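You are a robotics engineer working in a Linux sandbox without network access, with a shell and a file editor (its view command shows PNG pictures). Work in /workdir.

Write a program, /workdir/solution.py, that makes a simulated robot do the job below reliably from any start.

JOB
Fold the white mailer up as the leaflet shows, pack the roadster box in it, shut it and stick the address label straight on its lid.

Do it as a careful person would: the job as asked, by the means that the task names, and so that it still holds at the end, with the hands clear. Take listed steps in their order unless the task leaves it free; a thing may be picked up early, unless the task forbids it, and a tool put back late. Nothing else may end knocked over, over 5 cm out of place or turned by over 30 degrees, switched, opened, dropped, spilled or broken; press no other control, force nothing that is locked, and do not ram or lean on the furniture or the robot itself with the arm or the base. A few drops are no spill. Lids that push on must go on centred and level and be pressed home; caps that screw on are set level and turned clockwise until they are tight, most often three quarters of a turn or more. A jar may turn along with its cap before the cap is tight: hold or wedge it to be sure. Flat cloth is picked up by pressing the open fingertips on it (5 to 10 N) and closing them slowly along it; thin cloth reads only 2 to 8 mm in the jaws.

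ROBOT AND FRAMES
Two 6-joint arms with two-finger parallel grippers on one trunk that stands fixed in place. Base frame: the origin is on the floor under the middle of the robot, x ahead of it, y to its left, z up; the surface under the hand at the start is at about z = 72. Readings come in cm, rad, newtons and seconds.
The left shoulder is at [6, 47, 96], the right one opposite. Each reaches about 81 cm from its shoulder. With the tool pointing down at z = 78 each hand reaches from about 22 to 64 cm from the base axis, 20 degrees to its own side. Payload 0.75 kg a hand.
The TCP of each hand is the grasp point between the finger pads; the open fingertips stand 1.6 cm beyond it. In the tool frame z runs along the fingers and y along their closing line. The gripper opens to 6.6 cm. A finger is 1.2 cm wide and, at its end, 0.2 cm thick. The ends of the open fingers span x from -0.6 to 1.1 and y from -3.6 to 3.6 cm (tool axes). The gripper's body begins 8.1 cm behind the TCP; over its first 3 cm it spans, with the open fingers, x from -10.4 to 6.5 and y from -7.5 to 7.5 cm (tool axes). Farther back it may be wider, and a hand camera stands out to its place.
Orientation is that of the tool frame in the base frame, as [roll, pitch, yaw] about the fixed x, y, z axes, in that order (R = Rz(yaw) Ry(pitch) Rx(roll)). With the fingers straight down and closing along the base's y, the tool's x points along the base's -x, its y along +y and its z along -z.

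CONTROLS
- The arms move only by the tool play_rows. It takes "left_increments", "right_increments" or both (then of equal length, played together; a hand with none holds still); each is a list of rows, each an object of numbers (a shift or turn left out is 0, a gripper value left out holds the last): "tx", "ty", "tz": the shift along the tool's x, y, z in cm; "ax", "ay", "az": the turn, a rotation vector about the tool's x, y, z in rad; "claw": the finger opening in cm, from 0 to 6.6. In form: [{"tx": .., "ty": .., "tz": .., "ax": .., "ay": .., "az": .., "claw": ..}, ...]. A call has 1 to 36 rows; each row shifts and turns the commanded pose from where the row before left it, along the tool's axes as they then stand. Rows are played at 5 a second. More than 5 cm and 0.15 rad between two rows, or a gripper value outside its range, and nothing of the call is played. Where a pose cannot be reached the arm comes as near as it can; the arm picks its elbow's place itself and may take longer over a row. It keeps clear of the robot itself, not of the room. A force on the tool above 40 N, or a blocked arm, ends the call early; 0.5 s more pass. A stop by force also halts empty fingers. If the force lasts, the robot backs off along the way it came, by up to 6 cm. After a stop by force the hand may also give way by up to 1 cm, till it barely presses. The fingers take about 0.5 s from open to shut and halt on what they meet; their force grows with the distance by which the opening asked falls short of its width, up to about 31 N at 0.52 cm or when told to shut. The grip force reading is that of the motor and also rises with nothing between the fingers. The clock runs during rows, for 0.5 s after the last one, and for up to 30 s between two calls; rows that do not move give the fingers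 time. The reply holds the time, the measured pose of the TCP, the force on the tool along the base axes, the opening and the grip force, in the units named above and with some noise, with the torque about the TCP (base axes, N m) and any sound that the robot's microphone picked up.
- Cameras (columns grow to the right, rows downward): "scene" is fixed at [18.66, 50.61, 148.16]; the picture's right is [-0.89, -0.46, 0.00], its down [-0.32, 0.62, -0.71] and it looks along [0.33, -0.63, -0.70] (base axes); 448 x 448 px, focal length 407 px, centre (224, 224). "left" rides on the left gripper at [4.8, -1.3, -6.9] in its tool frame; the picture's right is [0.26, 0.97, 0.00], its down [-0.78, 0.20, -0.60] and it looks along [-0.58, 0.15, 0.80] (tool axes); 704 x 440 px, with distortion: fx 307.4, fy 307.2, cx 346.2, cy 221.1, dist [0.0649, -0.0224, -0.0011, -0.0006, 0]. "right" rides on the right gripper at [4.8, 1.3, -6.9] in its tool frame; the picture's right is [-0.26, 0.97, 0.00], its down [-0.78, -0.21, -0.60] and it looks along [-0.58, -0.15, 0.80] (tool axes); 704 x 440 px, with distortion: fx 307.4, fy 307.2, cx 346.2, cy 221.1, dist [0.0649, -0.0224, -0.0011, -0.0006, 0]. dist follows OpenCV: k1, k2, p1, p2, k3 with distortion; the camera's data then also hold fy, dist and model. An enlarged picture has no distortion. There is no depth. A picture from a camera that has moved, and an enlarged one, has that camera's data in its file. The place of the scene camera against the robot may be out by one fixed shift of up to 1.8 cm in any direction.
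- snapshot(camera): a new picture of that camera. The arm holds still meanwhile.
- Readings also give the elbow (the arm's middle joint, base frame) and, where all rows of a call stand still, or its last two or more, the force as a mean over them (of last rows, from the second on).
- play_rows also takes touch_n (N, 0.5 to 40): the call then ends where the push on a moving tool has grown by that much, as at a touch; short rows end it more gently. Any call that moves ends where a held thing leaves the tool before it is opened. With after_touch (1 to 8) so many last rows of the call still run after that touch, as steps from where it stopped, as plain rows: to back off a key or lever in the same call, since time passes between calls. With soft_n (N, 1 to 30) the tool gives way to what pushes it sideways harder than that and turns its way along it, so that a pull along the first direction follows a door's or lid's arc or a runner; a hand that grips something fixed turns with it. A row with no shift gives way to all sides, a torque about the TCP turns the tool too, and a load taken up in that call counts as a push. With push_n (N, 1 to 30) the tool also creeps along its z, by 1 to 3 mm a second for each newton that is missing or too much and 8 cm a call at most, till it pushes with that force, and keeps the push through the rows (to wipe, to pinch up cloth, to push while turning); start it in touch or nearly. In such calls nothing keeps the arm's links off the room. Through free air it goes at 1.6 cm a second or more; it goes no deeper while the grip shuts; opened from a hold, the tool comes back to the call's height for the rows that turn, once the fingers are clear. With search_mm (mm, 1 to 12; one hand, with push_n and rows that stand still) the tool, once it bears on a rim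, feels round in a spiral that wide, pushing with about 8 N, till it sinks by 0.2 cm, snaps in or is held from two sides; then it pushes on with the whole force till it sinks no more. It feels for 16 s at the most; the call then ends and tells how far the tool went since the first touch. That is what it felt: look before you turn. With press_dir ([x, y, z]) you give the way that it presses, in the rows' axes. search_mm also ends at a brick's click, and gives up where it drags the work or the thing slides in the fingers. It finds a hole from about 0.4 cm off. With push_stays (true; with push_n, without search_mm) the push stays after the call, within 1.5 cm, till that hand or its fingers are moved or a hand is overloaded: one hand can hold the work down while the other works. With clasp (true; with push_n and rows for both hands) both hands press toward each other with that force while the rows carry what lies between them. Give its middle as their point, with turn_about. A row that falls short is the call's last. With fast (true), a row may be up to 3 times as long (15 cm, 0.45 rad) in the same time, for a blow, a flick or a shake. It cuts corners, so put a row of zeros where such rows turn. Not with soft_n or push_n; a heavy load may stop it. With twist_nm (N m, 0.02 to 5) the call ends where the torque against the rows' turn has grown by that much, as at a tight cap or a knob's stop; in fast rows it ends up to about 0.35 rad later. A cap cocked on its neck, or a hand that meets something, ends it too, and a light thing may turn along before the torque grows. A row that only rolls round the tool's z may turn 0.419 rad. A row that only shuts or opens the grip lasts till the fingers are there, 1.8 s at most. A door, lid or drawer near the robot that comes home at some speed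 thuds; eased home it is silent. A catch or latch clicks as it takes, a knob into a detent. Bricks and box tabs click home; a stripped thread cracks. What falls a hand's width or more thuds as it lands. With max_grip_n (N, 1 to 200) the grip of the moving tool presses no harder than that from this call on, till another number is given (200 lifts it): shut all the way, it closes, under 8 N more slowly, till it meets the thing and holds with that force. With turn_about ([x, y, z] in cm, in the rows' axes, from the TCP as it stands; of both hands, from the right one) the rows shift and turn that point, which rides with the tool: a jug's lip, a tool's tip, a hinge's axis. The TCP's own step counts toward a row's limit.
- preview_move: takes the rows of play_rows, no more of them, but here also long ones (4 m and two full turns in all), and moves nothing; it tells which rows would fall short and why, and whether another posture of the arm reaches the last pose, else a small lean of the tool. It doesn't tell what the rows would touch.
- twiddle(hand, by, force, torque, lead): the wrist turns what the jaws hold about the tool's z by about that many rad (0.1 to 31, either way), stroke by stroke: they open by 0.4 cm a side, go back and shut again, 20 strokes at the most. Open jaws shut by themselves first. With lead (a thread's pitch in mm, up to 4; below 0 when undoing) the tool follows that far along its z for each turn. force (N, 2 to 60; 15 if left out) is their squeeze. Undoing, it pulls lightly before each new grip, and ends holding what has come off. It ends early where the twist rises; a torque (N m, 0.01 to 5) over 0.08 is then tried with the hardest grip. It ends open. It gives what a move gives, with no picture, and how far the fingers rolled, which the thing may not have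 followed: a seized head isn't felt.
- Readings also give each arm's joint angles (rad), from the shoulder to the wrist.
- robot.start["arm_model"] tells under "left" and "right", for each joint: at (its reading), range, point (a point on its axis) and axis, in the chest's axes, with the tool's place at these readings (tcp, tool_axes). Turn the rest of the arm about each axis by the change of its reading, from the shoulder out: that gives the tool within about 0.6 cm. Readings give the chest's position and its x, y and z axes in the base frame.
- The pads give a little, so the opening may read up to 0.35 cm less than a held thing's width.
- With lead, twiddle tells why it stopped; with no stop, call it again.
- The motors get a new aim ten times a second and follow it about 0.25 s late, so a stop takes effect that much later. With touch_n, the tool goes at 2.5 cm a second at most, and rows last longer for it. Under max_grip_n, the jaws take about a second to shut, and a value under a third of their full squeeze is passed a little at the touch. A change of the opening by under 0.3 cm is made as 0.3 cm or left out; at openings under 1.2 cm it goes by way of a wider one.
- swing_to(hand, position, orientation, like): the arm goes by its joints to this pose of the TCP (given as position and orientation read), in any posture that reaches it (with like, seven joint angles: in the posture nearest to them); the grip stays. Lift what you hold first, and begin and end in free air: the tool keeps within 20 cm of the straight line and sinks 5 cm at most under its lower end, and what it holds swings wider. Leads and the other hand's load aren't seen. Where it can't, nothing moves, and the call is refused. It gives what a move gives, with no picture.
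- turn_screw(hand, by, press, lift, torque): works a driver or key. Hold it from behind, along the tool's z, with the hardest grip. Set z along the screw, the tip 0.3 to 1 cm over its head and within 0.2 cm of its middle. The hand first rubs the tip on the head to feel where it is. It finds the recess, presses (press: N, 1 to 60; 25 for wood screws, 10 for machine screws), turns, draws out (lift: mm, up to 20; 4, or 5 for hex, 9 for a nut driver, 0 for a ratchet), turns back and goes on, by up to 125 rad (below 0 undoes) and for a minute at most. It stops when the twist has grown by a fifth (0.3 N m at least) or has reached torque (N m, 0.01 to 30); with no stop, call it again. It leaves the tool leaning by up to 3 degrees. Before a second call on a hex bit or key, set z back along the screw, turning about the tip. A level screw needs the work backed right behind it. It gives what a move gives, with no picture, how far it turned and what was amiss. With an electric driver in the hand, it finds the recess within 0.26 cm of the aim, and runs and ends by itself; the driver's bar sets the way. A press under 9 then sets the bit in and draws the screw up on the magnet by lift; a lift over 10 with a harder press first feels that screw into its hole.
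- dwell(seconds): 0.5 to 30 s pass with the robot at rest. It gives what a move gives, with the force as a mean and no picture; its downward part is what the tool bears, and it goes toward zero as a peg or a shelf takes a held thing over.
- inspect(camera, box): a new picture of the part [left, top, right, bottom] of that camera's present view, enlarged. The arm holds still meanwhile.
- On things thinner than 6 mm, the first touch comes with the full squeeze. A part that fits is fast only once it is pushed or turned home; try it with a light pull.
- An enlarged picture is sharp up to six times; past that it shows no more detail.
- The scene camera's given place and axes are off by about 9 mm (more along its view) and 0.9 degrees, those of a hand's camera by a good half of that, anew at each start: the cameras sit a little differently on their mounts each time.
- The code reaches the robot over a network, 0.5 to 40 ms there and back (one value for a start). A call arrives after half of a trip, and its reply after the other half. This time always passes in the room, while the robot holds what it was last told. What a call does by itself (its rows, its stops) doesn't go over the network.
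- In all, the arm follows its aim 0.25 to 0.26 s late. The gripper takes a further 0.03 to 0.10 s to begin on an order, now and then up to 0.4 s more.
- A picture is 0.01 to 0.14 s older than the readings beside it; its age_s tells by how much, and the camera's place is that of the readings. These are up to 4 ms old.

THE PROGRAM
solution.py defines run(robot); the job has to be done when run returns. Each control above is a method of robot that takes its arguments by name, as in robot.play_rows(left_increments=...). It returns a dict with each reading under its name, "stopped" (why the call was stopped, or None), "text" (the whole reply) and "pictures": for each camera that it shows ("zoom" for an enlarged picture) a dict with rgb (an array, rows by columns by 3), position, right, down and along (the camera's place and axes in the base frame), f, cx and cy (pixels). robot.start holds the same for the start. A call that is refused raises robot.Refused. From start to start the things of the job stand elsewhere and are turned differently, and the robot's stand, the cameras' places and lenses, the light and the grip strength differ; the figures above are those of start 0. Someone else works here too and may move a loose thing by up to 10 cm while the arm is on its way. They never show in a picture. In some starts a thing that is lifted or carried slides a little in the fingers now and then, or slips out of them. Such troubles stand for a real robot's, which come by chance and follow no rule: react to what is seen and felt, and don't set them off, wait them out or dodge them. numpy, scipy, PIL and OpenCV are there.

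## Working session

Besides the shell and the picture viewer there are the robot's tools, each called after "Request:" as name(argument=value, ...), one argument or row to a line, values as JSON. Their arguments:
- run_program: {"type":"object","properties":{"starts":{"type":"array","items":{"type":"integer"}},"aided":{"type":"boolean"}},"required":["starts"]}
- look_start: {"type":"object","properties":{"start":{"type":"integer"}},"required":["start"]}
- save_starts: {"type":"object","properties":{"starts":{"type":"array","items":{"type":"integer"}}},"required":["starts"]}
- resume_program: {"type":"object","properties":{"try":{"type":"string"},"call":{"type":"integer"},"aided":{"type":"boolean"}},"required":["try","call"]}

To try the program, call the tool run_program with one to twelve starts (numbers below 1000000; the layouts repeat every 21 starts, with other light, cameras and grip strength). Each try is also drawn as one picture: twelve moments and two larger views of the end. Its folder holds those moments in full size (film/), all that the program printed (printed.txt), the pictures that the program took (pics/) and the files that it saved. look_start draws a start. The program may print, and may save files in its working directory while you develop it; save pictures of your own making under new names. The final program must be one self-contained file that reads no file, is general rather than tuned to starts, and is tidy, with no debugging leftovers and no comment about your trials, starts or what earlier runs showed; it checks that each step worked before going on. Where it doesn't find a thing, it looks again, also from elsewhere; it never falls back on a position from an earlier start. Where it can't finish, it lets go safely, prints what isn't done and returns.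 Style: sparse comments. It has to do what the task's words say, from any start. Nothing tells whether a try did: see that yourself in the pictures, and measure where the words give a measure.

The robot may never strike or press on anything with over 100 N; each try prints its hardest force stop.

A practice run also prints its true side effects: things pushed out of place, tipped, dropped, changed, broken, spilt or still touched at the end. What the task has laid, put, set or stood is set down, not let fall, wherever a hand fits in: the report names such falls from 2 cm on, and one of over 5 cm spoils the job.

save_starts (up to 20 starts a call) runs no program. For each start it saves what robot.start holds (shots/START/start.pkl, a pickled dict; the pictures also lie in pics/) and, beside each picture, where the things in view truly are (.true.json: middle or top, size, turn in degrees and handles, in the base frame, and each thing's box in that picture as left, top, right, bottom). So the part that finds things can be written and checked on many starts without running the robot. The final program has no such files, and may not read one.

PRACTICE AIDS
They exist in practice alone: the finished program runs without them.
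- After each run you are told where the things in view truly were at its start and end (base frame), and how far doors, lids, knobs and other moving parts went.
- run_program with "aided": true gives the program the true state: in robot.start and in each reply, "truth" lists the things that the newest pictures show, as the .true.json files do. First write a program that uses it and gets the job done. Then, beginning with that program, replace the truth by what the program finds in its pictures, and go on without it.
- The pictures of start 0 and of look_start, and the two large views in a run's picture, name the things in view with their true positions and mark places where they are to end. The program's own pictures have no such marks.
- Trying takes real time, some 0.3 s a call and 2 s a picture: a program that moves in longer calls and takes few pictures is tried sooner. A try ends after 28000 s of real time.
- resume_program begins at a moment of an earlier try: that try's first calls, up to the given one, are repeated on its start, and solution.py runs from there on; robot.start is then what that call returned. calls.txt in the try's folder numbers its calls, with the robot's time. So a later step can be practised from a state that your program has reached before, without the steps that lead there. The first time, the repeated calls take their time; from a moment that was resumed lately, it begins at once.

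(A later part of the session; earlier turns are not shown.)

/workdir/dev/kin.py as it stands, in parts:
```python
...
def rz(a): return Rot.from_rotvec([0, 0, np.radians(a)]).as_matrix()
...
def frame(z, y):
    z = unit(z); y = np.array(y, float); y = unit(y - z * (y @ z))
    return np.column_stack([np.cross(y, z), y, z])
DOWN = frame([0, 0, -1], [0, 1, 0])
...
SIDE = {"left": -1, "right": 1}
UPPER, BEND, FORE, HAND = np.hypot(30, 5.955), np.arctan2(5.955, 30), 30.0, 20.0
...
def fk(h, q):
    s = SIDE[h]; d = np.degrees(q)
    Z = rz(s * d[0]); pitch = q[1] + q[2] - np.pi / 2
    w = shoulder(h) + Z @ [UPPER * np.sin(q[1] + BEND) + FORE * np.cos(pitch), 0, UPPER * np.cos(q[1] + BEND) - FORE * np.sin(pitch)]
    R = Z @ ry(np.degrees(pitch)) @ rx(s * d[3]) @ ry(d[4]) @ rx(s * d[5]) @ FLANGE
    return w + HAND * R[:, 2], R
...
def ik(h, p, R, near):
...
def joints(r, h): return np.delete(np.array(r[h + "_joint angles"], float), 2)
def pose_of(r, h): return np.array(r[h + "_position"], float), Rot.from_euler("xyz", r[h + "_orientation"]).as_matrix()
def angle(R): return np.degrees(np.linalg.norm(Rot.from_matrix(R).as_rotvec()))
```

```bash
cd /workdir/dev; cat > t5.py <<'EOF'
from kin import *
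import sys
st,log=pickle.load(open(sys.argv[1],'rb'))
def load(h,q):
    a=q[1]+BEND;p=q[1]+q[2]-np.pi/2; _,R=fk(h,q); yaw=SIDE[h]*q[0]; t=R[:2,2]@[np.cos(yaw),np.sin(yaw)]
    return np.sin(a),np.cos(p),t
for h in SIDE:
    prev=joints(st,h); X=[]
    for e in log:
        if e['h']!=h: continue
        qs=np.array([prev]+e['qs']); prev=qs[-1]
        d=np.degrees(qs[-1]-qs[max(0,len(qs)-4)]); d1=np.degrees(qs[-1]-qs[-2])
        X.append((d,d1,np.degrees(joints(e['r'],h)-qs[-1]),np.degrees(joints(e['r2'],h)-qs[-1]),load(h,qs[-1])))
    for j in range(6):
        s=[x for x in X if abs(x[0][j])>(3.5 if j==1 else 2) and x[0][j]*x[1][j]>0]
        out=[]
        for k in (2,3):
          for sg in (1,-1):
            ss=[x for x in s if np.sign(x[0][j])==sg]; y=np.array([x[k][j] for x in ss])
            out.append(f'{y.mean():+.2f}({y.std():.2f})')
            if j in(1,2) and k==3:
                A=np.array([[1,x[4][j-1]] for x in ss]);c=np.linalg.lstsq(A,y,rcond=None)[0]; out.append(f'fit{c} {np.std(A@c-y):.2f}')
        print(h,j,len(s),*out)
EOF
python3 t5.py ../runs/006_start8/log.pkl
```

```text
left 0 14 -0.21(0.10) +0.18(0.12) -0.15(0.09) +0.09(0.18)
left 1 13 -0.91(0.33) +1.29(0.44) -0.76(0.42) fit[-1.64  1.04] 0.41 +1.15(0.44) fit[0.61 1.18] 0.21
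left 2 21 -0.23(0.30) +0.76(0.56) -0.06(0.26) fit[-2.13  2.4 ] 0.19 +0.47(0.62) fit[ 0.97 -0.53] 0.62
left 3 27 -0.09(0.16) +0.18(0.41) +0.07(0.13) +0.04(0.43)
left 4 22 -0.51(0.35) +0.16(0.32) -0.22(0.34) +0.06(0.32)
left 5 30 -0.45(0.45) +0.32(0.34) -0.27(0.40) +0.16(0.36)
right 0 15 -0.17(0.06) +0.26(0.08) -0.13(0.05) +0.20(0.12)
right 1 17 -0.77(0.17) +1.59(0.37) -0.53(0.22) fit[-2.14  2.03] 0.11 +1.46(0.35) fit[0.96 1.16] 0.16
right 2 29 -0.85(0.28) +0.30(0.29) -0.68(0.30) fit[ 0.24 -1.05] 0.29 -0.03(0.21) fit[ 0.75 -0.88] 0.17
right 3 22 -0.54(0.34) +0.21(0.29) -0.32(0.27) -0.08(0.27)
right 4 31 -0.16(0.19) +0.68(0.21) +0.04(0.16) +0.48(0.24)
right 5 30 -0.36(0.25) +0.47(0.46) -0.10(0.27) +0.35(0.46)
```

```bash
cd /workdir/dev; cat > arm.py <<'EOF'

KEYS = ("tx", "ty", "tz", "ax", "ay", "az", "claw")
TIP = np.array([0.25, 0, 1.6])
def rv(x): return Rot.from_rotvec(x).as_matrix()
def log3(R): return Rot.from_matrix(R).as_rotvec()

class Arm:
    def __init__(s, h, start):
        s.h = h
        s.q = joints(start, h)
        s.cal = np.zeros(12)
        s.lag = np.radians([[-.15, -.6, -.4, -.25, -.15, -.25], [.15, 1.3, .3, .1, .3, .25]])
        s.read(start)
        s.cmd = pose_of(start, h); s.qc = s.q.copy(); s.qd = s.q.copy()
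        s.claw = start[h + "_grip_width"]; s.claw = min(s.claw, 6.6)
        s.goal = s.pose()
        s.run = np.zeros(6)
    def read(s, r):
        q = joints(r, s.h); q2 = ik(s.h, *pose_of(r, s.h), q)
        s.q = q2 if q2 is not None and np.abs(q2 - q).max() < .01 else q
        s.force = np.array(r[s.h + "_force"]); s.width = r[s.h + "_grip_width"]
    def base(s):
        B = rv(s.cal[9:12]); c = np.array([35, 0, 72.])
        return B, c - B @ c + s.cal[6:9]
    def pose(s, q=None):
        p, R = fk(s.h, (s.q if q is None else q) + s.cal[:6]); B, t = s.base()
        return B @ (p + R @ TIP) + t, B @ R
    def solve(s, p, R, near):
        B, t = s.base()
        q = ik(s.h, B.T @ (p - R @ TIP - t), B.T @ R, near + s.cal[:6])
        return None if q is None else q - s.cal[:6]

class Rig:
    def __init__(s, robot):
        s.robot = robot; s.last = robot.start
        s.arm = {h: Arm(h, robot.start) for h in SIDE}
    def took(s, r):
        s.last = r
        for a in s.arm.values(): a.read(r)
        return r
    def move(s, speed=10., free=True, wait=0, **kw):
        paths = {h: kw.pop(h) for h in SIDE if h in kw}
        n = max(len(p) for p in paths.values())
        pts = {h: [] for h in paths}
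        cur = {h: (*s.arm[h].goal, s.arm[h].claw) for h in paths}
        for i in range(n):
            nxt = {}
            for h, path in paths.items():
                w = path[min(i, len(path) - 1)]
                nxt[h] = (np.array(w[0], float), cur[h][1] if len(w) < 2 or w[1] is None else w[1], cur[h][2] if len(w) < 3 else w[2])
            m = max(1, *[int(np.ceil(max(np.linalg.norm(nxt[h][0] - cur[h][0]) / (speed / 5), angle(cur[h][1].T @ nxt[h][1]) / min(5.5, speed * .8)) - 1e-6)) for h in paths])
            for h in paths:
                (p0, R0, c0), (p1, R1, c1) = cur[h], nxt[h]; d = log3(R0.T @ R1)
                pts[h] += [(p0 + (p1 - p0) * k / m, R0 @ rv(d * k / m), c0 + (c1 - c0) * k / m) for k in range(1, m + 1)]
            cur = nxt
        plan = {}
        for h in paths:
            a = s.arm[h]; q, e, cmd, run = a.qd, a.qc - a.qd, a.cmd, a.run.copy(); plan[h] = []
            for p, R, c in pts[h] + pts[h][-1:] * wait:
                q2 = a.solve(p, R, q)
                if q2 is None: raise RuntimeError(f"{h} cannot reach {p}")
                d = q2 - q
                run = np.where(d * run < 0, d, run + d)
                e = np.clip(e + np.clip(6 * d, -.02, .02), np.minimum(-a.lag[1], e), np.maximum(-a.lag[0], e)); q = q2
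                new = fk(h, q + e)
                row = dict(zip(KEYS, map(float, [*(cmd[1].T @ (new[0] - cmd[0])), *log3(cmd[1].T @ new[1]), np.clip(c, 0, 6.6)])))
                plan[h].append((row, new, q, q + e, (p, R), c, run)); cmd = new
        N = len(next(iter(plan.values())))
        for i in range(0, N, 36):
            part = {h: plan[h][i:i + 36] for h in plan}
            r = s.took(s.robot.play_rows(**{h + "_increments": [x[0] for x in part[h]] for h in part}, **kw))
            for h in part:
                a = s.arm[h]
                if r["stopped"]:
                    print("STOP", r["stopped"])
                    k = int(r["stopped"].split("row ")[1].split()[0].strip(":,;")) - 1 if "row " in r["stopped"] else len(part[h]) - 1
                    k = min(k, len(part[h]) - 1)
                    line = [a.cmd] + [x[1] for x in part[h][:k + 1]]; pm = pose_of(r, h)[0]; best = None
                    for (p0, R0), (p1, R1) in zip(line[:-1], line[1:]):
                        t = np.clip((pm - p0) @ (p1 - p0) / max((p1 - p0) @ (p1 - p0), 1e-9), 0, 1); pp = p0 + t * (p1 - p0)
                        if best is None or np.linalg.norm(pp - pm) <= np.linalg.norm(best[0] - pm): best = (pp, R0 @ rv(t * log3(R0.T @ R1)))
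                    a.cmd = best; qc = ik(h, *best, a.q); a.qc = a.q.copy() if qc is None else qc
                    a.qd = a.q.copy(); a.goal = a.pose(); a.claw = part[h][k][5]
                else:
                    _, a.cmd, a.qd, a.qc, a.goal, a.claw, a.run = part[h][-1]
            if r["stopped"]: return False
        if free:
            for h in paths:
                a = s.arm[h]; err = a.q - a.qc
                for j in range(6):
                    if abs(a.run[j]) > .012:
                        k = int(a.run[j] < 0); d = err[j] - a.lag[k, j]
                        a.lag[k, j] += .5 * d; a.lag[1 - k, j] += .15 * d
                        if a.lag[0, j] > a.lag[1, j]: a.lag[:, j] = a.lag[:, j].mean()
        return True
    def settle(s, *hands, tol=.08, tries=3):
        for _ in range(tries):
            rows = {}
            for h in hands:
                a = s.arm[h]
                if np.linalg.norm(a.pose()[0] - a.goal[0]) < tol: continue
                d = a.qd - a.q; e = a.qc - a.q
                want = np.where(d > 0, np.maximum(-a.lag[0] * .8 + .2 * e, e), np.minimum(-a.lag[1] * .8 + .2 * e, e))
                a.qc = np.where(np.abs(d) > .0008, a.qd + want, a.qc)
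                new = fk(h, a.qc); cmd = a.cmd
                rows[h + "_increments"] = [dict(zip(KEYS, map(float, [*(cmd[1].T @ (new[0] - cmd[0])), *log3(cmd[1].T @ new[1])]))), {}, {}]
                a.cmd = new
            if not rows: return
            s.took(s.robot.play_rows(**rows))
EOF
cat > dbg.py <<'EOF'

SHORT = lambda n: "".join(w[0] for w in n.replace("white mailer ", "").split()).upper() if n not in ("white mailer lid",) else "LID"
class Dbg:
    def __init__(s, g):
        s.g = g; s.n = 0; s.T = {}; s.sc = g.robot.start["pictures"].get("scene"); s.note(g.robot.start)
    def note(s, r):
        new = {t["name"]: t for t in r.get("truth", [])}; s.T.update(new)
        return " ".join(f"{SHORT(n)}={t['now']:.0f}" for n, t in sorted(new.items()) if "now" in t and abs(t["now"]) > .5) + (f" M={new['white mailer']['centre']} {new['white mailer']['yaw']} t{new['white mailer']['tilt']}" if "white mailer" in new else "")
    def M(s):
        m = s.T["white mailer"]; return rz(m["yaw"]), np.array([*m["centre"][:2], 72.0])
    def shot(s, tag, cam="scene", at=None, w=60):
        if cam == "scene":
            if s.sc is None: s.sc = s.g.robot.snapshot(camera="scene")["pictures"]["scene"]
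            P = s.M()[1] + [0, 0, 3] if at is None else at
            d = P - s.sc["position"]; c = np.array([d @ s.sc["right"], d @ s.sc["down"]]) / (d @ s.sc["along"]) * s.sc["f"] + 224
            c = np.clip(c, w, 448 - w)
            r = s.g.robot.inspect(camera="scene", box=[int(c[0] - w), int(c[1] - w), int(c[0] + w), int(c[1] + w)]); im = r["pictures"]["zoom"]["rgb"]
        else:
            r = s.g.robot.snapshot(camera=cam); im = r["pictures"][cam]["rgb"]
        im = np.ascontiguousarray(im).copy(); cv2.putText(im, f"{s.n} {tag}", (5, 20), 0, .7, (255, 255, 0), 2)
        Image.fromarray(im).save(f"d{s.n:03d}.png"); print(f"[{s.n}] {tag}:", s.note(r)); s.n += 1
    def at(s, h, tag=""):
        a = s.g.arm[h]; R, t = s.M(); p = a.pose()[0]
        print("   ", tag, h[0], "tip", R.T @ (p - t), "err", R.T @ (p - a.goal[0]), "F", (R.T @ a.force).round(1), "w", a.width)
CAL8 = dict(left=[1.44, .62, -.49, -5.93, -.56, .87, -.56, -.6, -.06, .37, -.78, -.65], right=[-.46, -.58, .65, 1.17, .74, -1.32, .53, -.02, .07, -.18, -.02, -.01])
def cal8(g):
    for h, c in CAL8.items():
        c = np.array(c); c[:6] = np.radians(c[:6]); c[9:] = np.radians(c[9:]); g.arm[h].cal = c; g.arm[h].goal = g.arm[h].pose()
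EOF
cat > sheet.py <<'EOF'
import sys,glob
from PIL import Image
runs=sorted(glob.glob('/workdir/runs/*'))
d=runs[-1] if len(sys.argv)<2 or sys.argv[1]=='-' else glob.glob(f'/workdir/runs/{int(sys.argv[1]):03d}_*')[0]
fs=sorted(glob.glob(d+'/d[0-9]*.png'))
if len(sys.argv)>2 and sys.argv[2]!='-': fs=[fs[i] for i in eval('list('+sys.argv[2]+')') if i<len(fs)]
H=int(sys.argv[3]) if len(sys.argv)>3 else 300
ims=[Image.open(f) for f in fs]; ims=[i.resize((int(i.width*H/i.height),H),Image.LANCZOS) for i in ims]
x=y=0;pos=[]
for i in ims:
    if x+i.width>1500: x=0;y+=H
    pos.append((x,y));x+=i.width
W=Image.new('RGB',(max(p[0]+i.width for p,i in zip(pos,ims)),y+H))
for p,i in zip(pos,ims): W.paste(i,p)
W.save('/workdir/v/a.png'); print(d,W.size)
EOF
cat > e1.py <<'EOF'
def run(robot):
    g = Rig(robot); cal8(g); d = Dbg(g)
    Rm, tm = d.M()
    P = lambda u, v, z: tm + Rm @ np.array([u, v, z], float)
    F = lambda z, y: Rm @ frame(z, y)
    g.move(left=[(P(-4, 0, 12), DOWN, 0), (P(-4, 0, 1.5), DOWN)], speed=15); d.at("left"); g.settle("left"); d.at("left")
    for z in (1.0, .6, .3, 0, -.2):
        g.move(left=[(P(-4, 0, z),)], speed=3, free=False, wait=1); d.at("left")
    for el in (35, 60):
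        R = F([-np.cos(np.radians(el)), 0, -np.sin(np.radians(el))], [0, 0, 1])
        off = R[:, 1] * 3.4
        g.move(right=[(P(20, 0, 10) + off, R, 6.6), (P(20, 0, 1.5) + off,)], speed=15); d.at("right"); g.settle("right"); d.at("right")
        for z in (1.0, .6, .3, .1, -.1):
            g.move(right=[(P(20, 0, z) + off,)], speed=3, free=False, wait=1); d.at("right")
        d.shot("before", at=P(18, 0, 1), w=35)
        for u in (19.3, 18.9, 18.5, 18.1, 17.7):
            g.move(right=[(P(u, 0, -.05) + off,)], speed=2, free=False, wait=1); d.at("right")
            if u < 18.7: d.shot(f"u{u}", at=P(18, 0, 1), w=35)
        d.shot("cam", "right")
        for z in (.4, .8, 1.5):
            g.move(right=[(P(17.7, 0, z) + off,)], speed=2, free=False, wait=1); d.at("right")
            d.shot(f"z{z}", at=P(18, 0, 1), w=35)
        g.move(right=[(P(22, 0, 2) + off,), (P(22, 0, 10) + off,)])
        d.shot("away", at=P(18, 0, 1), w=35)
EOF
cat kin.py arm.py dbg.py e1.py > ../solution.py
```

```text
(no output)
```

Request:
run_program(
  starts=[8],
  aided=true,
)

```text
start 8: the program ran to its end; ended at 56 s after 62 calls; force stops 0; side effects: parcel is still touched; picture: runs/007_start8/film.png
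truly, at the start (base frame, cm): white mailer middle [37.9, -1.5, 72.1], turned -85.0 degrees; roadster box middle [53.6, 31.9, 73.7], turned 41.0 degrees; white mailer inside top [38.3, -1.5, 72.3], turned -85.0 degrees; address label middle [52.9, -34.6, 79.5], turned -79.0 degrees; white mailer left outer wall middle [36.9, 9.7, 72.1], turned to -0.0 degrees (shut 90.0, open 0.0); white mailer left wall top middle [36.6, 12.4, 72.1], turned to 0.0 degrees (shut 90.0, open 0.0); white mailer left front ear middle [29.4, 8.5, 72.1], turned to -0.0 degrees (shut 90.0, open 0.0); white mailer left inner wall middle [36.4, 15.1, 72.1], turned to 0.0 degrees (shut 90.0, open 0.0); white mailer left back ear middle [44.4, 9.9, 72.1], turned to 0.0 degrees (shut 90.0, open 0.0); white mailer right front ear middle [31.3, -12.9, 72.1], turned to -0.0 degrees (shut 90.0, open 0.0); white mailer front wall middle [30.3, -2.2, 72.1], turned to 0.0 degrees (shut 90.0, open 0.0); white mailer right outer wall middle [38.9, -12.7, 72.1], turned to -0.0 degrees (shut 90.0, open 0.0); white mailer right wall top middle [39.1, -15.4, 72.1], turned to 0.0 degrees (shut 90.0, open 0.0); white mailer right inner wall middle [39.4, -18.1, 72.1], turned to 0.0 degrees (shut 90.0, open 0.0); white mailer back wall middle [45.5, -0.8, 72.1], turned to -0.0 degrees (shut 90.0, open 0.0); white mailer left lid wing middle [52.2, 9.2, 72.1], turned to 0.0 degrees (shut 90.0, open 0.0)
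truly, at the end (base frame, cm): white mailer middle [38.0, -1.2, 72.1], turned -86.0 degrees; roadster box middle [53.6, 31.9, 73.7], turned 41.0 degrees; white mailer inside top [38.4, -1.2, 72.3], turned -86.0 degrees; address label middle [52.9, -34.6, 79.5], turned -79.0 degrees; white mailer left outer wall middle [37.2, 10.0, 72.2], turned to 0.0 degrees (shut 90.0, open 0.0); white mailer back wall middle [45.7, -0.7, 72.1], turned to 0.0 degrees (shut 90.0, open 0.0); white mailer front wall middle [30.4, -1.8, 72.2], turned to 0.1 degrees (shut 90.0, open 0.0); white mailer left back ear middle [44.7, 10.1, 72.2], turned to 0.0 degrees (shut 90.0, open 0.0); white mailer left wall top middle [37.0, 12.7, 72.2], turned to -0.0 degrees (shut 90.0, open 0.0); white mailer left front ear middle [29.7, 8.9, 72.2], turned to 0.0 degrees (shut 90.0, open 0.0); white mailer right inner wall middle [39.3, -17.9, 72.3], turned to 0.9 degrees (shut 90.0, open 0.0); white mailer left inner wall middle [36.7, 15.4, 72.2], turned to -0.0 degrees (shut 90.0, open 0.0); white mailer right wall top middle [39.1, -15.2, 72.2], turned to 0.8 degrees (shut 90.0, open 0.0); white mailer right outer wall middle [38.9, -12.5, 72.2], turned to 0.4 degrees (shut 90.0, open 0.0); white mailer lid middle [53.1, -0.1, 72.2], turned to 0.0 degrees (shut 90.0, open 0.0); white mailer right back ear middle [46.4, -11.4, 72.2], turned to 0.0 degrees (shut 90.0, open 0.0)
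truly, parts that move: white mailer left outer wall turns from 90 (shut) to 0 (open) degrees: -0 at the start, -0 to -0 on the way, 0 at the end; white mailer left wall top turns from 90 (shut) to 0 (open) degrees: 0 at the start, 0 to 0 on the way, -0 at the end; white mailer left front ear turns from 90 (shut) to 0 (open) degrees: -0 at the start, -0 to -0 on the way, 0 at the end; white mailer left inner wall turns from 90 (shut) to 0 (open) degrees: 0 at the start, 0 to 0 on the way, -0 at the end; white mailer left back ear turns from 90 (shut) to 0 (open) degrees: 0 at the start, 0 to 0 on the way, 0 at the end; white mailer right front ear turns from 90 (shut) to 0 (open) degrees: -0 at the start, -0 to -0 on the way, -0 at the end; white mailer front wall turns from 90 (shut) to 0 (open) degrees: 0 at the start, 0 to 0.1 on the way, 0.1 at the end; white mailer right outer wall turns from 90 (shut) to 0 (open) degrees: -0 at the start, -0 to 2.9 on the way, 0.4 at the end
 3.04] err [0.33 0.48 0.31] F [ 8.7 -3.1  7.5] w 6.58
     r tip [16.98  0.6   3.03] err [0.64 0.68 0.29] F [12.6 -3.7  9.7] w 6.58
[1] u18.5:  M=[38.0, -1.6, 72.1] -85.0 t0
     r tip [16.97  0.64  3.05] err [0.93 0.73 0.32] F [15.5 -6.5 12.7] w 6.58
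[2] u18.1:  M=[38.0, -1.5, 72.1] -85.0 t0
     r tip [16.88  0.7   3.02] err [1.14 0.8  0.29] F [17.2 -5.4 13.2] w 6.58
[3] u17.7:  M=[38.1, -1.3, 72.1] -85.0 t0
[4] cam:  M=[38.1, -1.3, 72.1] -85.0 t0
     r tip [16.97  0.48  3.05] err [ 1.03  0.7  -0.14] F [11.2  5.  -4.7] w 6.61
[5] z0.4:  M=[38.0, -1.3, 72.1] -85.0 t0
     r tip [16.93  0.54  3.33] err [ 0.99  0.66 -0.26] F [10.5  5.9 -4.8] w 6.61
[6] z0.8: ROW=2 M=[38.0, -1.2, 72.1] -85.0 t0
     r tip [15.94 -0.32  4.21] err [-0.1  -0.19 -0.08] F [-1.   3.5 -3.9] w 6.61
[7] z1.5: RIW=1 M=[38.0, -1.2, 72.1] -85.0 t0
[8] away: RIW=1 M=[38.0, -1.3, 72.1] -85.0 t0
     r tip [17.12 -0.15  3.35] err [-0.12 -0.03  0.15] F [ 2.  -4.   2.5] w 6.61
     r tip [17.26 -0.1   3.14] err [ 0.02  0.02 -0.06] F [-0.8 -0.2  1.9] w 6.61
     r tip [17.23 -0.16  2.61] err [-0.02 -0.04 -0.09] F [ 0.2 -2.9  2.4] w 6.61
     r tip [17.17  0.02  2.3 ] err [-0.08  0.14 -0.  ] F [ 1.8 -4.5  2. ] w 6.61
     r tip [17.15  0.06  2.03] err [-0.1   0.18  0.03] F [ 1.8 -3.6  2.2] w 6.61
     r tip [17.12  0.08  1.94] err [-0.13  0.2   0.14] F [ 2.7 -5.1  5.9] w 6.61
     r tip [17.11  0.1   1.93] err [-0.14  0.22  0.33] F [ 6.  -9.9 12.2] w 6.58
[9] before: RIW=1 M=[38.1, -1.3, 72.1] -85.0 t0
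     r tip [17.06  0.08  1.94] err [0.53 0.3  0.29] F [11.7 -7.7 14.6] w 6.61
     r tip [16.78  0.22  1.95] err [0.64 0.44 0.3 ] F [11.1 -8.1 13. ] w 6.61
     r tip [16.42  0.33  1.93] err [0.68 0.54 0.28] F [11.2 -6.4 12.5] w 6.61
[10] u18.5: RIW=1 M=[38.1, -1.3, 72.1] -85.0 t0
     r tip [16.09  0.38  1.92] err [0.76 0.59 0.27] F [12.6 -6.8 12.1] w 6.61
[11] u18.1:  M=[38.1, -1.3, 72.1] -85.0 t0
     r tip [16.03  0.44  1.91] err [1.09 0.66 0.26] F [17.8 -8.9 17.2] w 6.61
[12] u17.7:  M=[38.1, -1.3, 72.1] -85.0 t0
[13] cam:  M=[38.1, -1.3, 72.1] -85.0 t0
     r tip [15.96  0.32  1.91] err [ 1.02  0.54 -0.19] F [ 8.5  3.4 -3.8] w 6.61
[14] z0.4:  M=[38.1, -1.3, 72.1] -85.0 t0
     r tip [15.95  0.29  2.08] err [ 1.01  0.51 -0.42] F [ 8.2  6.  -4.8] w 6.61
[15] z0.8: ROW=1 M=[38.0, -1.2, 72.1] -85.0 t0
     r tip [16.    0.39  2.88] err [ 0.96  0.52 -0.32] F [ 6.7  5.2 -3.2] w 6.61
[16] z1.5: RIW=3 ROW=3 RWT=3 M=[38.0, -1.2, 72.1] -85.0 t0
[17] away: RIW=1 RWT=1 M=[38.0, -1.2, 72.1] -86.0 t0
```

```bash
cd /workdir; cat $(ls -d runs/* | tail -1)/printed.txt; python3 dev/sheet.py
```

```text
     l tip [-3.96  0.01  1.57] err [0.04 0.01 0.07] F [-0.3  0.3  0.9] w 0.0
     l tip [-3.98  0.09  1.4 ] err [ 0.02  0.09 -0.1 ] F [ 5.5  3.6 -1.3] w 0.0
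     l tip [-3.82  0.12  1.23] err [0.18 0.12 0.23] F [-5.3 -3.1  0.9] w 0.0
     l tip [-3.97  0.02  0.52] err [ 0.03  0.02 -0.08] F [-5.7 -3.4  1.7] w 0.0
     l tip [-3.95  0.05  0.29] err [ 0.05  0.05 -0.01] F [-6.9 -3.7  2.2] w 0.0
     l tip [-3.8   0.13  0.26] err [0.2  0.13 0.26] F [-4.4 -3.4  6.1] w 0.0
     l tip [-3.78  0.14  0.26] err [0.22 0.14 0.46] F [-5.6 -3.8  6.8] w 0.0
     r tip [17.9  -0.07  4.47] err [-0.15 -0.07  0.18] F [ 1.8 -3.6  3.5] w 6.61
     r tip [18.04 -0.13  4.2 ] err [-0.01 -0.13 -0.08] F [-2.   3.6 -4.6] w 6.61
     r tip [17.95  0.38  4.39] err [-0.1   0.38  0.6 ] F [ 0.9 -4.   3.2] w 6.61
     r tip [18.02  0.14  3.52] err [-0.02  0.14  0.13] F [ 0.8 -4.1  3.3] w 6.61
     r tip [18.01  0.12  3.24] err [-0.04  0.12  0.15] F [ 0.5 -3.1  2.3] w 6.61
     r tip [18.03  0.12  3.05] err [-0.02  0.12  0.16] F [ 1.  -4.1  4.4] w 6.58
     r tip [18.05  0.14  3.01] err [-0.    0.14  0.32] F [ 4.9 -8.4 10.6] w 6.54
[0] before:  M=[38.0, -1.7, 72.1] -85.0 t0
     r tip [17.39  0.3   3.05] err [0.25 0.39 0.32] F [ 8.7 -5.4  9.7] w 6.58
     r tip [17.07  0.4   3.04] err [0.33 0.48 0.31] F [ 8.7 -3.1  7.5] w 6.58
     r tip [16.98  0.6   3.03] err [0.64 0.68 0.29] F [12.6 -3.7  9.7] w 6.58
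[1] u18.5:  M=[38.0, -1.6, 72.1] -85.0 t0
     r tip [16.97  0.64  3.05] err [0.93 0.73 0.32] F [15.5 -6.5 12.7] w 6.58
[2] u18.1:  M=[38.0, -1.5, 72.1] -85.0 t0
     r tip [16.88  0.7   3.02] err [1.14 0.8  0.29] F [17.2 -5.4 13.2] w 6.58
[3] u17.7:  M=[38.1, -1.3, 72.1] -85.0 t0
[4] cam:  M=[38.1, -1.3, 72.1] -85.0 t0
     r tip [16.97  0.48  3.05] err [ 1.03  0.7  -0.14] F [11.2  5.  -4.7] w 6.61
[5] z0.4:  M=[38.0, -1.3, 72.1] -85.0 t0
     r tip [16.93  0.54  3.33] err [ 0.99  0.66 -0.26] F [10.5  5.9 -4.8] w 6.61
[6] z0.8: ROW=2 M=[38.0, -1.2, 72.1] -85.0 t0
     r tip [15.94 -0.32  4.21] err [-0.1  -0.19 -0.08] F [-1.   3.5 -3.9] w 6.61
[7] z1.5: RIW=1 M=[38.0, -1.2, 72.1] -85.0 t0
[8] away: RIW=1 M=[38.0, -1.3, 72.1] -85.0 t0
     r tip [17.12 -0.15  3.35] err [-0.12 -0.03  0.15] F [ 2.  -4.   2.5] w 6.61
     r tip [17.26 -0.1   3.14] err [ 0.02  0.02 -0.06] F [-0.8 -0.2  1.9] w 6.61
     r tip [17.23 -0.16  2.61] err [-0.02 -0.04 -0.09] F [ 0.2 -2.9  2.4] w 6.61
     r tip [17.17  0.02  2.3 ] err [-0.08  0.14 -0.  ] F [ 1.8 -4.5  2. ] w 6.61
     r tip [17.15  0.06  2.03] err [-0.1   0.18  0.03] F [ 1.8 -3.6  2.2] w 6.61
     r tip [17.12  0.08  1.94] err [-0.13  0.2   0.14] F [ 2.7 -5.1  5.9] w 6.61
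     r tip [17.11  0.1   1.93] err [-0.14  0.22  0.33] F [ 6.  -9.9 12.2] w 6.58
[9] before: RIW=1 M=[38.1, -1.3, 72.1] -85.0 t0
     r tip [17.06  0.08  1.94] err [0.53 0.3  0.29] F [11.7 -7.7 14.6] w 6.61
     r tip [16.78  0.22  1.95] err [0.64 0.44 0.3 ] F [11.1 -8.1 13. ] w 6.61
     r tip [16.42  0.33  1.93] err [0.68 0.54 0.28] F [11.2 -6.4 12.5] w 6.61
[10] u18.5: RIW=1 M=[38.1, -1.3, 72.1] -85.0 t0
     r tip [16.09  0.38  1.92] err [0.76 0.59 0.27] F [12.6 -6.8 12.1] w 6.61
[11] u18.1:  M=[38.1, -1.3, 72.1] -85.0 t0
     r tip [16.03  0.44  1.91] err [1.09 0.66 0.26] F [17.8 -8.9 17.2] w 6.61
[12] u17.7:  M=[38.1, -1.3, 72.1] -85.0 t0
[13] cam:  M=[38.1, -1.3, 72.1] -85.0 t0
     r tip [15.96  0.32  1.91] err [ 1.02  0.54 -0.19] F [ 8.5  3.4 -3.8] w 6.61
[14] z0.4:  M=[38.1, -1.3, 72.1] -85.0 t0
     r tip [15.95  0.29  2.08] err [ 1.01  0.51 -0.42] F [ 8.2  6.  -4.8] w 6.61
[15] z0.8: ROW=1 M=[38.0, -1.2, 72.1] -85.0 t0
     r tip [16.    0.39  2.88] err [ 0.96  0.52 -0.32] F [ 6.7  5.2 -3.2] w 6.61
[16] z1.5: RIW=3 ROW=3 RWT=3 M=[38.0, -1.2, 72.1] -85.0 t0
[17] away: RIW=1 RWT=1 M=[38.0, -1.2, 72.1] -86.0 t0
/workdir/runs/007_start8 (1500, 1500)
```

View /workdir/v/a.png

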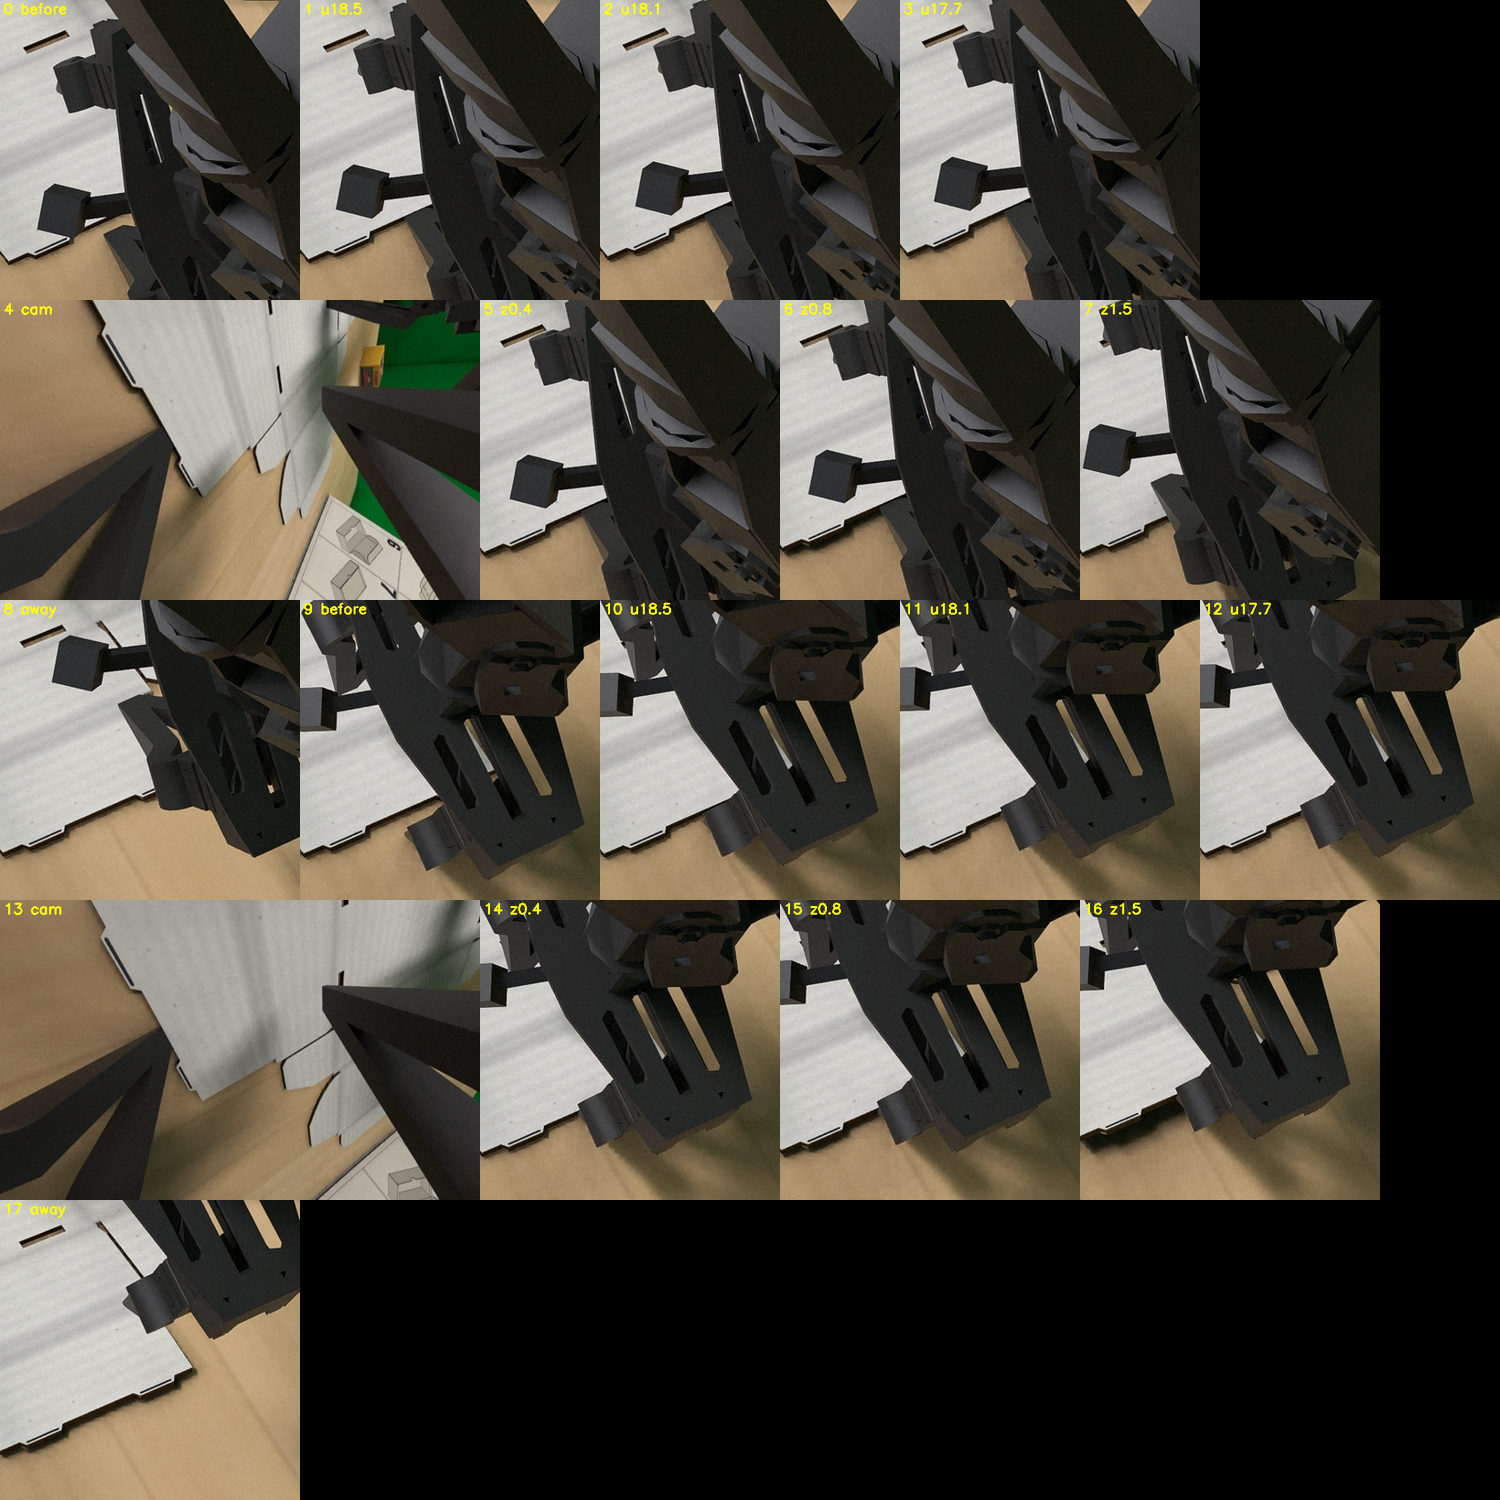

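```bash
cd /workdir/dev; cat >> dbg.py <<'EOF'
_log = open("log.txt", "w", buffering=1)
_print = print
def print(*a, **k): _print(*a, **k, file=_log)
EOF
cat > show.sh <<'EOF'
#!/bin/bash
cd /workdir; d=$(ls -d runs/* | tail -1); cat $d/log.txt; python3 dev/sheet.py - "${1:--}" ${2:-250}
EOF
chmod +x show.sh
cat > e1.py <<'EOF'
def run(robot):
    g = Rig(robot); cal8(g); d = Dbg(g)
    Rm, tm = d.M()
    P = lambda u, v, z: tm + Rm @ np.array([u, v, z], float)
    F = lambda z, y: Rm @ frame(z, y)
    C = lambda a: np.cos(np.radians(a)); S = lambda a: np.sin(np.radians(a))
    g.move(left=[(P(-6, 0, 12), DOWN, 0), (P(-6, 0, 2.5), DOWN)], speed=15); g.move(left=[(P(-6, 0, -.5),)], speed=3, free=False); d.at("left")
    el = 60
    R = F([-C(el), 0, -S(el)], [0, 0, 1]); off = R[:, 1] * 3.5
    g.move(right=[(P(20, 0, 10) + off, R, 6.6), (P(19.4, 0, 1.5) + off,)], speed=15)
    g.move(right=[(P(19.4, 0, 0.15) + off,)], speed=3, free=False); d.at("right")
    g.move(right=[(P(18.1, 0, 0.15) + off,)], speed=3, free=False); d.at("right")
    g.move(right=[(P(18.1, 0, 1) + off,), (P(17.7, 0, 2) + off,), (P(17.1, 0, 3) + off,)], speed=5, free=False); d.at("right")
    d.shot("lift", "right")
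    g.move(right=[(P(20, 0, 3) + off,)], speed=5)
    d.shot("free", "right")
    robot.dwell(seconds=5); d.shot("free", "right")
    el = 40
    R = F([-C(el), 0, -S(el)], [0, 0, 1]); off = R[:, 1] * 3.5
    g.move(right=[(P(20, 0, 2) + off, R)], speed=8)
    g.move(right=[(P(19.6, 0, 0.15) + off,)], speed=3, free=False); d.at("right")
    g.move(right=[(P(16, 0, 0.2) + off,)], speed=3, free=False); d.at("right")
    d.shot("under", "right")
    g.move(right=[(P(15.5, 0, 2.5) + off,)], speed=3, free=False); d.at("right")
    d.shot("under", "right")
    g.move(right=[(P(21, 0, 2.5) + off,)], speed=5)
    d.shot("free", "right")
    R = F([-C(45), 0, -S(45)], [0, 0, 1])
    g.move(right=[(P(21, 0, 2.5), R, 0), (P(19, 0, .6),)], speed=8)
    g.move(right=[(P(14, 0, .6),)], speed=4, free=False); d.at("right"); d.shot("plough", w=70)
    g.move(right=[(P(11, 0, .6),)], speed=4, free=False); d.at("right"); d.shot("plough", w=70)
    g.move(right=[(P(17, 0, 1.5),)], speed=8); d.shot("free", "left");
    for a in (90, 110, 130, 150):
        g.move(right=[(P(12, 0, 1.5),), (P(10.5, 0, 3),), (P(8.83 + 4 * C(a) + .3 * S(a), 0, .15 + 4 * S(a) - .3 * C(a)),)], speed=5, free=False); d.at("right"); d.shot(f"fold{a}", w=70)
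        g.move(right=[(P(12, 0, 4),), (P(17, 0, 4),)], speed=8); d.shot("free", w=70)
    robot.dwell(seconds=20); d.shot("free", w=70)
EOF
cat kin.py arm.py dbg.py e1.py > ../solution.py
```

```text
(no output)
```

Request:
run_program(
  starts=[8],
  aided=true,
)

```text
start 8: the program ran to its end; ended at 77 s after 44 calls; force stops 1, the hardest at 43 N; side effects: parcel is still touched; parcel right inner is still touched; picture: runs/008_start8/film.png
truly, at the start (base frame, cm): white mailer middle [37.9, -1.5, 72.1], turned -85.0 degrees; roadster box middle [53.6, 31.9, 73.7], turned 41.0 degrees; white mailer inside top [38.3, -1.5, 72.3], turned -85.0 degrees; address label middle [52.9, -34.6, 79.5], turned -79.0 degrees; white mailer left outer wall middle [36.9, 9.7, 72.1], turned to -0.0 degrees (shut 90.0, open 0.0); white mailer left wall top middle [36.6, 12.4, 72.1], turned to 0.0 degrees (shut 90.0, open 0.0); white mailer left front ear middle [29.4, 8.5, 72.1], turned to -0.0 degrees (shut 90.0, open 0.0); white mailer left inner wall middle [36.4, 15.1, 72.1], turned to 0.0 degrees (shut 90.0, open 0.0); white mailer left back ear middle [44.4, 9.9, 72.1], turned to 0.0 degrees (shut 90.0, open 0.0); white mailer right front ear middle [31.3, -12.9, 72.1], turned to -0.0 degrees (shut 90.0, open 0.0); white mailer front wall middle [30.3, -2.2, 72.1], turned to 0.0 degrees (shut 90.0, open 0.0); white mailer right outer wall middle [38.9, -12.7, 72.1], turned to -0.0 degrees (shut 90.0, open 0.0); white mailer right wall top middle [39.1, -15.4, 72.1], turned to 0.0 degrees (shut 90.0, open 0.0); white mailer right inner wall middle [39.4, -18.1, 72.1], turned to 0.0 degrees (shut 90.0, open 0.0); white mailer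 back wall middle [45.5, -0.8, 72.1], turned to -0.0 degrees (shut 90.0, open 0.0); white mailer left lid wing middle [52.2, 9.2, 72.1], turned to 0.0 degrees (shut 90.0, open 0.0)
truly, at the end (base frame, cm): white mailer middle [36.5, -0.8, 72.7], turned -80.0 degrees; roadster box middle [53.6, 31.9, 73.7], turned 41.0 degrees; white mailer inside top [36.9, -0.7, 72.8], turned -80.0 degrees; address label middle [52.9, -34.4, 79.5], turned -80.0 degrees; white mailer right inner wall middle [39.4, -16.9, 75.4], turned to 2.3 degrees (shut 90.0, open 0.0); white mailer right wall top middle [39.0, -14.4, 74.5], turned to 3.1 degrees (shut 90.0, open 0.0); white mailer back wall middle [44.1, 0.6, 72.7], turned to 0.3 degrees (shut 90.0, open 0.0); white mailer left outer wall middle [34.5, 10.3, 72.1], turned to 3.4 degrees (shut 90.0, open 0.0); white mailer left back ear middle [42.0, 11.1, 72.2], turned to 3.1 degrees (shut 90.0, open 0.0); white mailer right outer wall middle [38.5, -11.8, 73.8], turned to 11.0 degrees (shut 90.0, open 0.0); white mailer left wall top middle [34.1, 13.0, 72.2], turned to 0.5 degrees (shut 90.0, open 0.0); white mailer front wall middle [29.0, -2.1, 72.7], turned to 0.7 degrees (shut 90.0, open 0.0); white mailer right front ear middle [31.0, -12.7, 73.4], turned to 0.4 degrees (shut 90.0, open 0.0); white mailer right back ear middle [45.8, -10.0, 73.3], turned to 0.5 degrees (shut 90.0, open 0.0); white mailer left inner wall middle [33.6, 15.6, 72.2], turned to 0.3 degrees (shut 90.0, open 0.0); white mailer lid middle [51.4, 1.9, 72.7], turned to 0.1 degrees (shut 90.0, open 0.0)
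truly, parts that move: white mailer left outer wall turns from 90 (shut) to 0 (open) degrees: -0 at the start, -0 to 3.4 on the way, 3.4 at the end; white mailer left wall top turns from 90 (shut) to 0 (open) degrees: 0 at the start, 0 to 0.5 on the way, 0.5 at the end; white mailer left front ear turns from 90 (shut) to 0 (open) degrees: -0 at the start, -0 to 3.1 on the way, 3.1 at the end; white mailer left inner wall turns from 90 (shut) to 0 (open) degrees: 0 at the start, 0 to 0.3 on the way, 0.3 at the end; white mailer left back ear turns from 90 (shut) to 0 (open) degrees: 0 at the start, 0 to 3.1 on the way, 3.1 at the end; white mailer right front ear turns from 90 (shut) to 0 (open) degrees: -0 at the start, -0 to 0.4 on the way, 0.4 at the end; white mailer front wall turns from 90 (shut) to 0 (open) degrees: 0 at the start, 0 to 0.7 on the way, 0.7 at the end; white mailer right outer wall turns from 90 (shut) to 0 (open) degrees: -0 at the start, -0 to 15.8 on the way, 11 at the end
```

```bash
/workdir/dev/show.sh
```

```text
     l tip [-5.74  0.07  0.27] err [0.26 0.07 0.77] F [-8.6 -5.7 12.2] w 0.0
     r tip [16.17 -0.03  2.23] err [-0.2  -0.03  0.33] F [ 4.5 -5.9  8.4] w 6.58
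     r tip [15.3   0.27  2.25] err [0.23 0.27 0.35] F [ 6.  -3.7  9.3] w 6.61
     r tip [14.11 -0.16  4.49] err [ 0.04 -0.16 -0.26] F [ 0.1 -0.8 -3.2] w 6.61
[0] lift:  M=[38.1, -1.8, 72.1] -85.0 t0
[1] free:  M=[38.1, -1.9, 72.1] -85.0 t0
[2] free:  M=[38.1, -1.9, 72.1] -85.0 t0
     r tip [16.79 -0.26  3.04] err [-0.14 -0.09  0.21] F [ 4.2 -6.3  8.3] w 6.58
     r tip [15.14  0.92  3.01] err [1.81 1.08 0.13] F [25.  -7.5 15. ] w 6.61
[3] under:  M=[38.6, -0.5, 72.1] -84.0 t0
     r tip [16.03  0.02  4.77] err [ 1.86  1.05 -0.41] F [16.   4.9 -2.9] w 6.61
[4] under: RIW=10 RWT=12 M=[38.7, -0.5, 72.1] -84.0 t0
[5] free: LBE=2 LFE=2 LOW=2 RIW=2 ROW=6 RWT=2 M=[37.5, -2.8, 72.5] -83.0 t2
STOP stopped in row 3 (right hand): the force on the tool passed its limit at 43 N (the readings are from after the stop); the commanded pose is now the measured one
     r tip [18.39  0.69  0.84] err [0. 0. 0.] F [ 2.6 -9.5  9.4] w 0.0
[6] plough: LBE=1 LFE=1 RIW=4 RWT=2 M=[38.2, -2.4, 72.1] -82.0 t0
     r tip [10.94  0.08  0.85] err [0.89 0.83 0.25] F [ 6.5 -2.8  4.4] w 0.0
[7] plough: LBE=1 LFE=1 RIW=3 RWT=2 M=[37.6, 5.3, 72.2] -82.0 t0
[8] free: FW=1 LBE=1 LFE=1 RIW=4 ROW=4 RWT=4 M=[37.8, -0.7, 72.2] -82.0 t1
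     r tip [10.69 -0.16  3.93] err [ 0.77  0.33 -0.22] F [ 3.5 -1.2 -5. ] w 0.0
[9] fold90: FW=1 LBE=1 LFE=1 RIW=4 ROW=16 RWT=5 M=[36.5, 6.5, 72.2] -81.0 t0
[10] free: FW=1 LBE=2 LFE=2 LOW=3 RIW=4 ROW=9 RWT=4 M=[37.4, -1.0, 72.7] -81.0 t3
     r tip [8.87 0.02 3.61] err [ 0.58  0.14 -0.4 ] F [ 2.1 -0.4 -3.6] w 0.0
[11] fold110: FW=1 LBE=1 LFE=1 LOW=1 RIW=4 ROW=11 RWT=5 M=[36.0, 8.2, 72.4] -80.0 t1
[12] free: FW=1 LBE=2 LFE=2 LOW=2 RIW=4 ROW=9 RWT=4 M=[37.0, -0.7, 72.7] -81.0 t3
     r tip [7.85 0.64 3.38] err [ 0.45  0.32 -0.03] F [ 3.3 -4.8  2.6] w 0.0
[13] fold130: FW=1 LBE=1 LFE=1 LOW=1 RIW=5 ROW=10 RWT=5 M=[36.0, 9.7, 72.3] -80.0 t1
[14] free: FW=1 LBE=2 LFE=2 LOW=2 RIW=4 ROW=9 RWT=4 M=[36.7, -0.5, 72.6] -80.0 t3
     r tip [6.85 0.87 2.65] err [0.16 0.34 0.24] F [ 3.2 -3.2  3.3] w 0.0
[15] fold150: FW=1 LBE=1 LFE=1 LOW=1 RIW=5 ROW=7 RWT=5 M=[36.0, 10.9, 72.2] -80.0 t0
[16] free: FW=1 LBE=2 LFE=2 LOW=2 RIW=4 ROW=9 RWT=4 M=[36.6, -0.6, 72.7] -80.0 t3
[17] free: FW=1 LBE=3 LFE=3 LOW=3 RIW=2 ROW=11 RWT=3 M=[36.5, -0.8, 72.7] -80.0 t3
/workdir/runs/008_start8 (1500, 1000)
```

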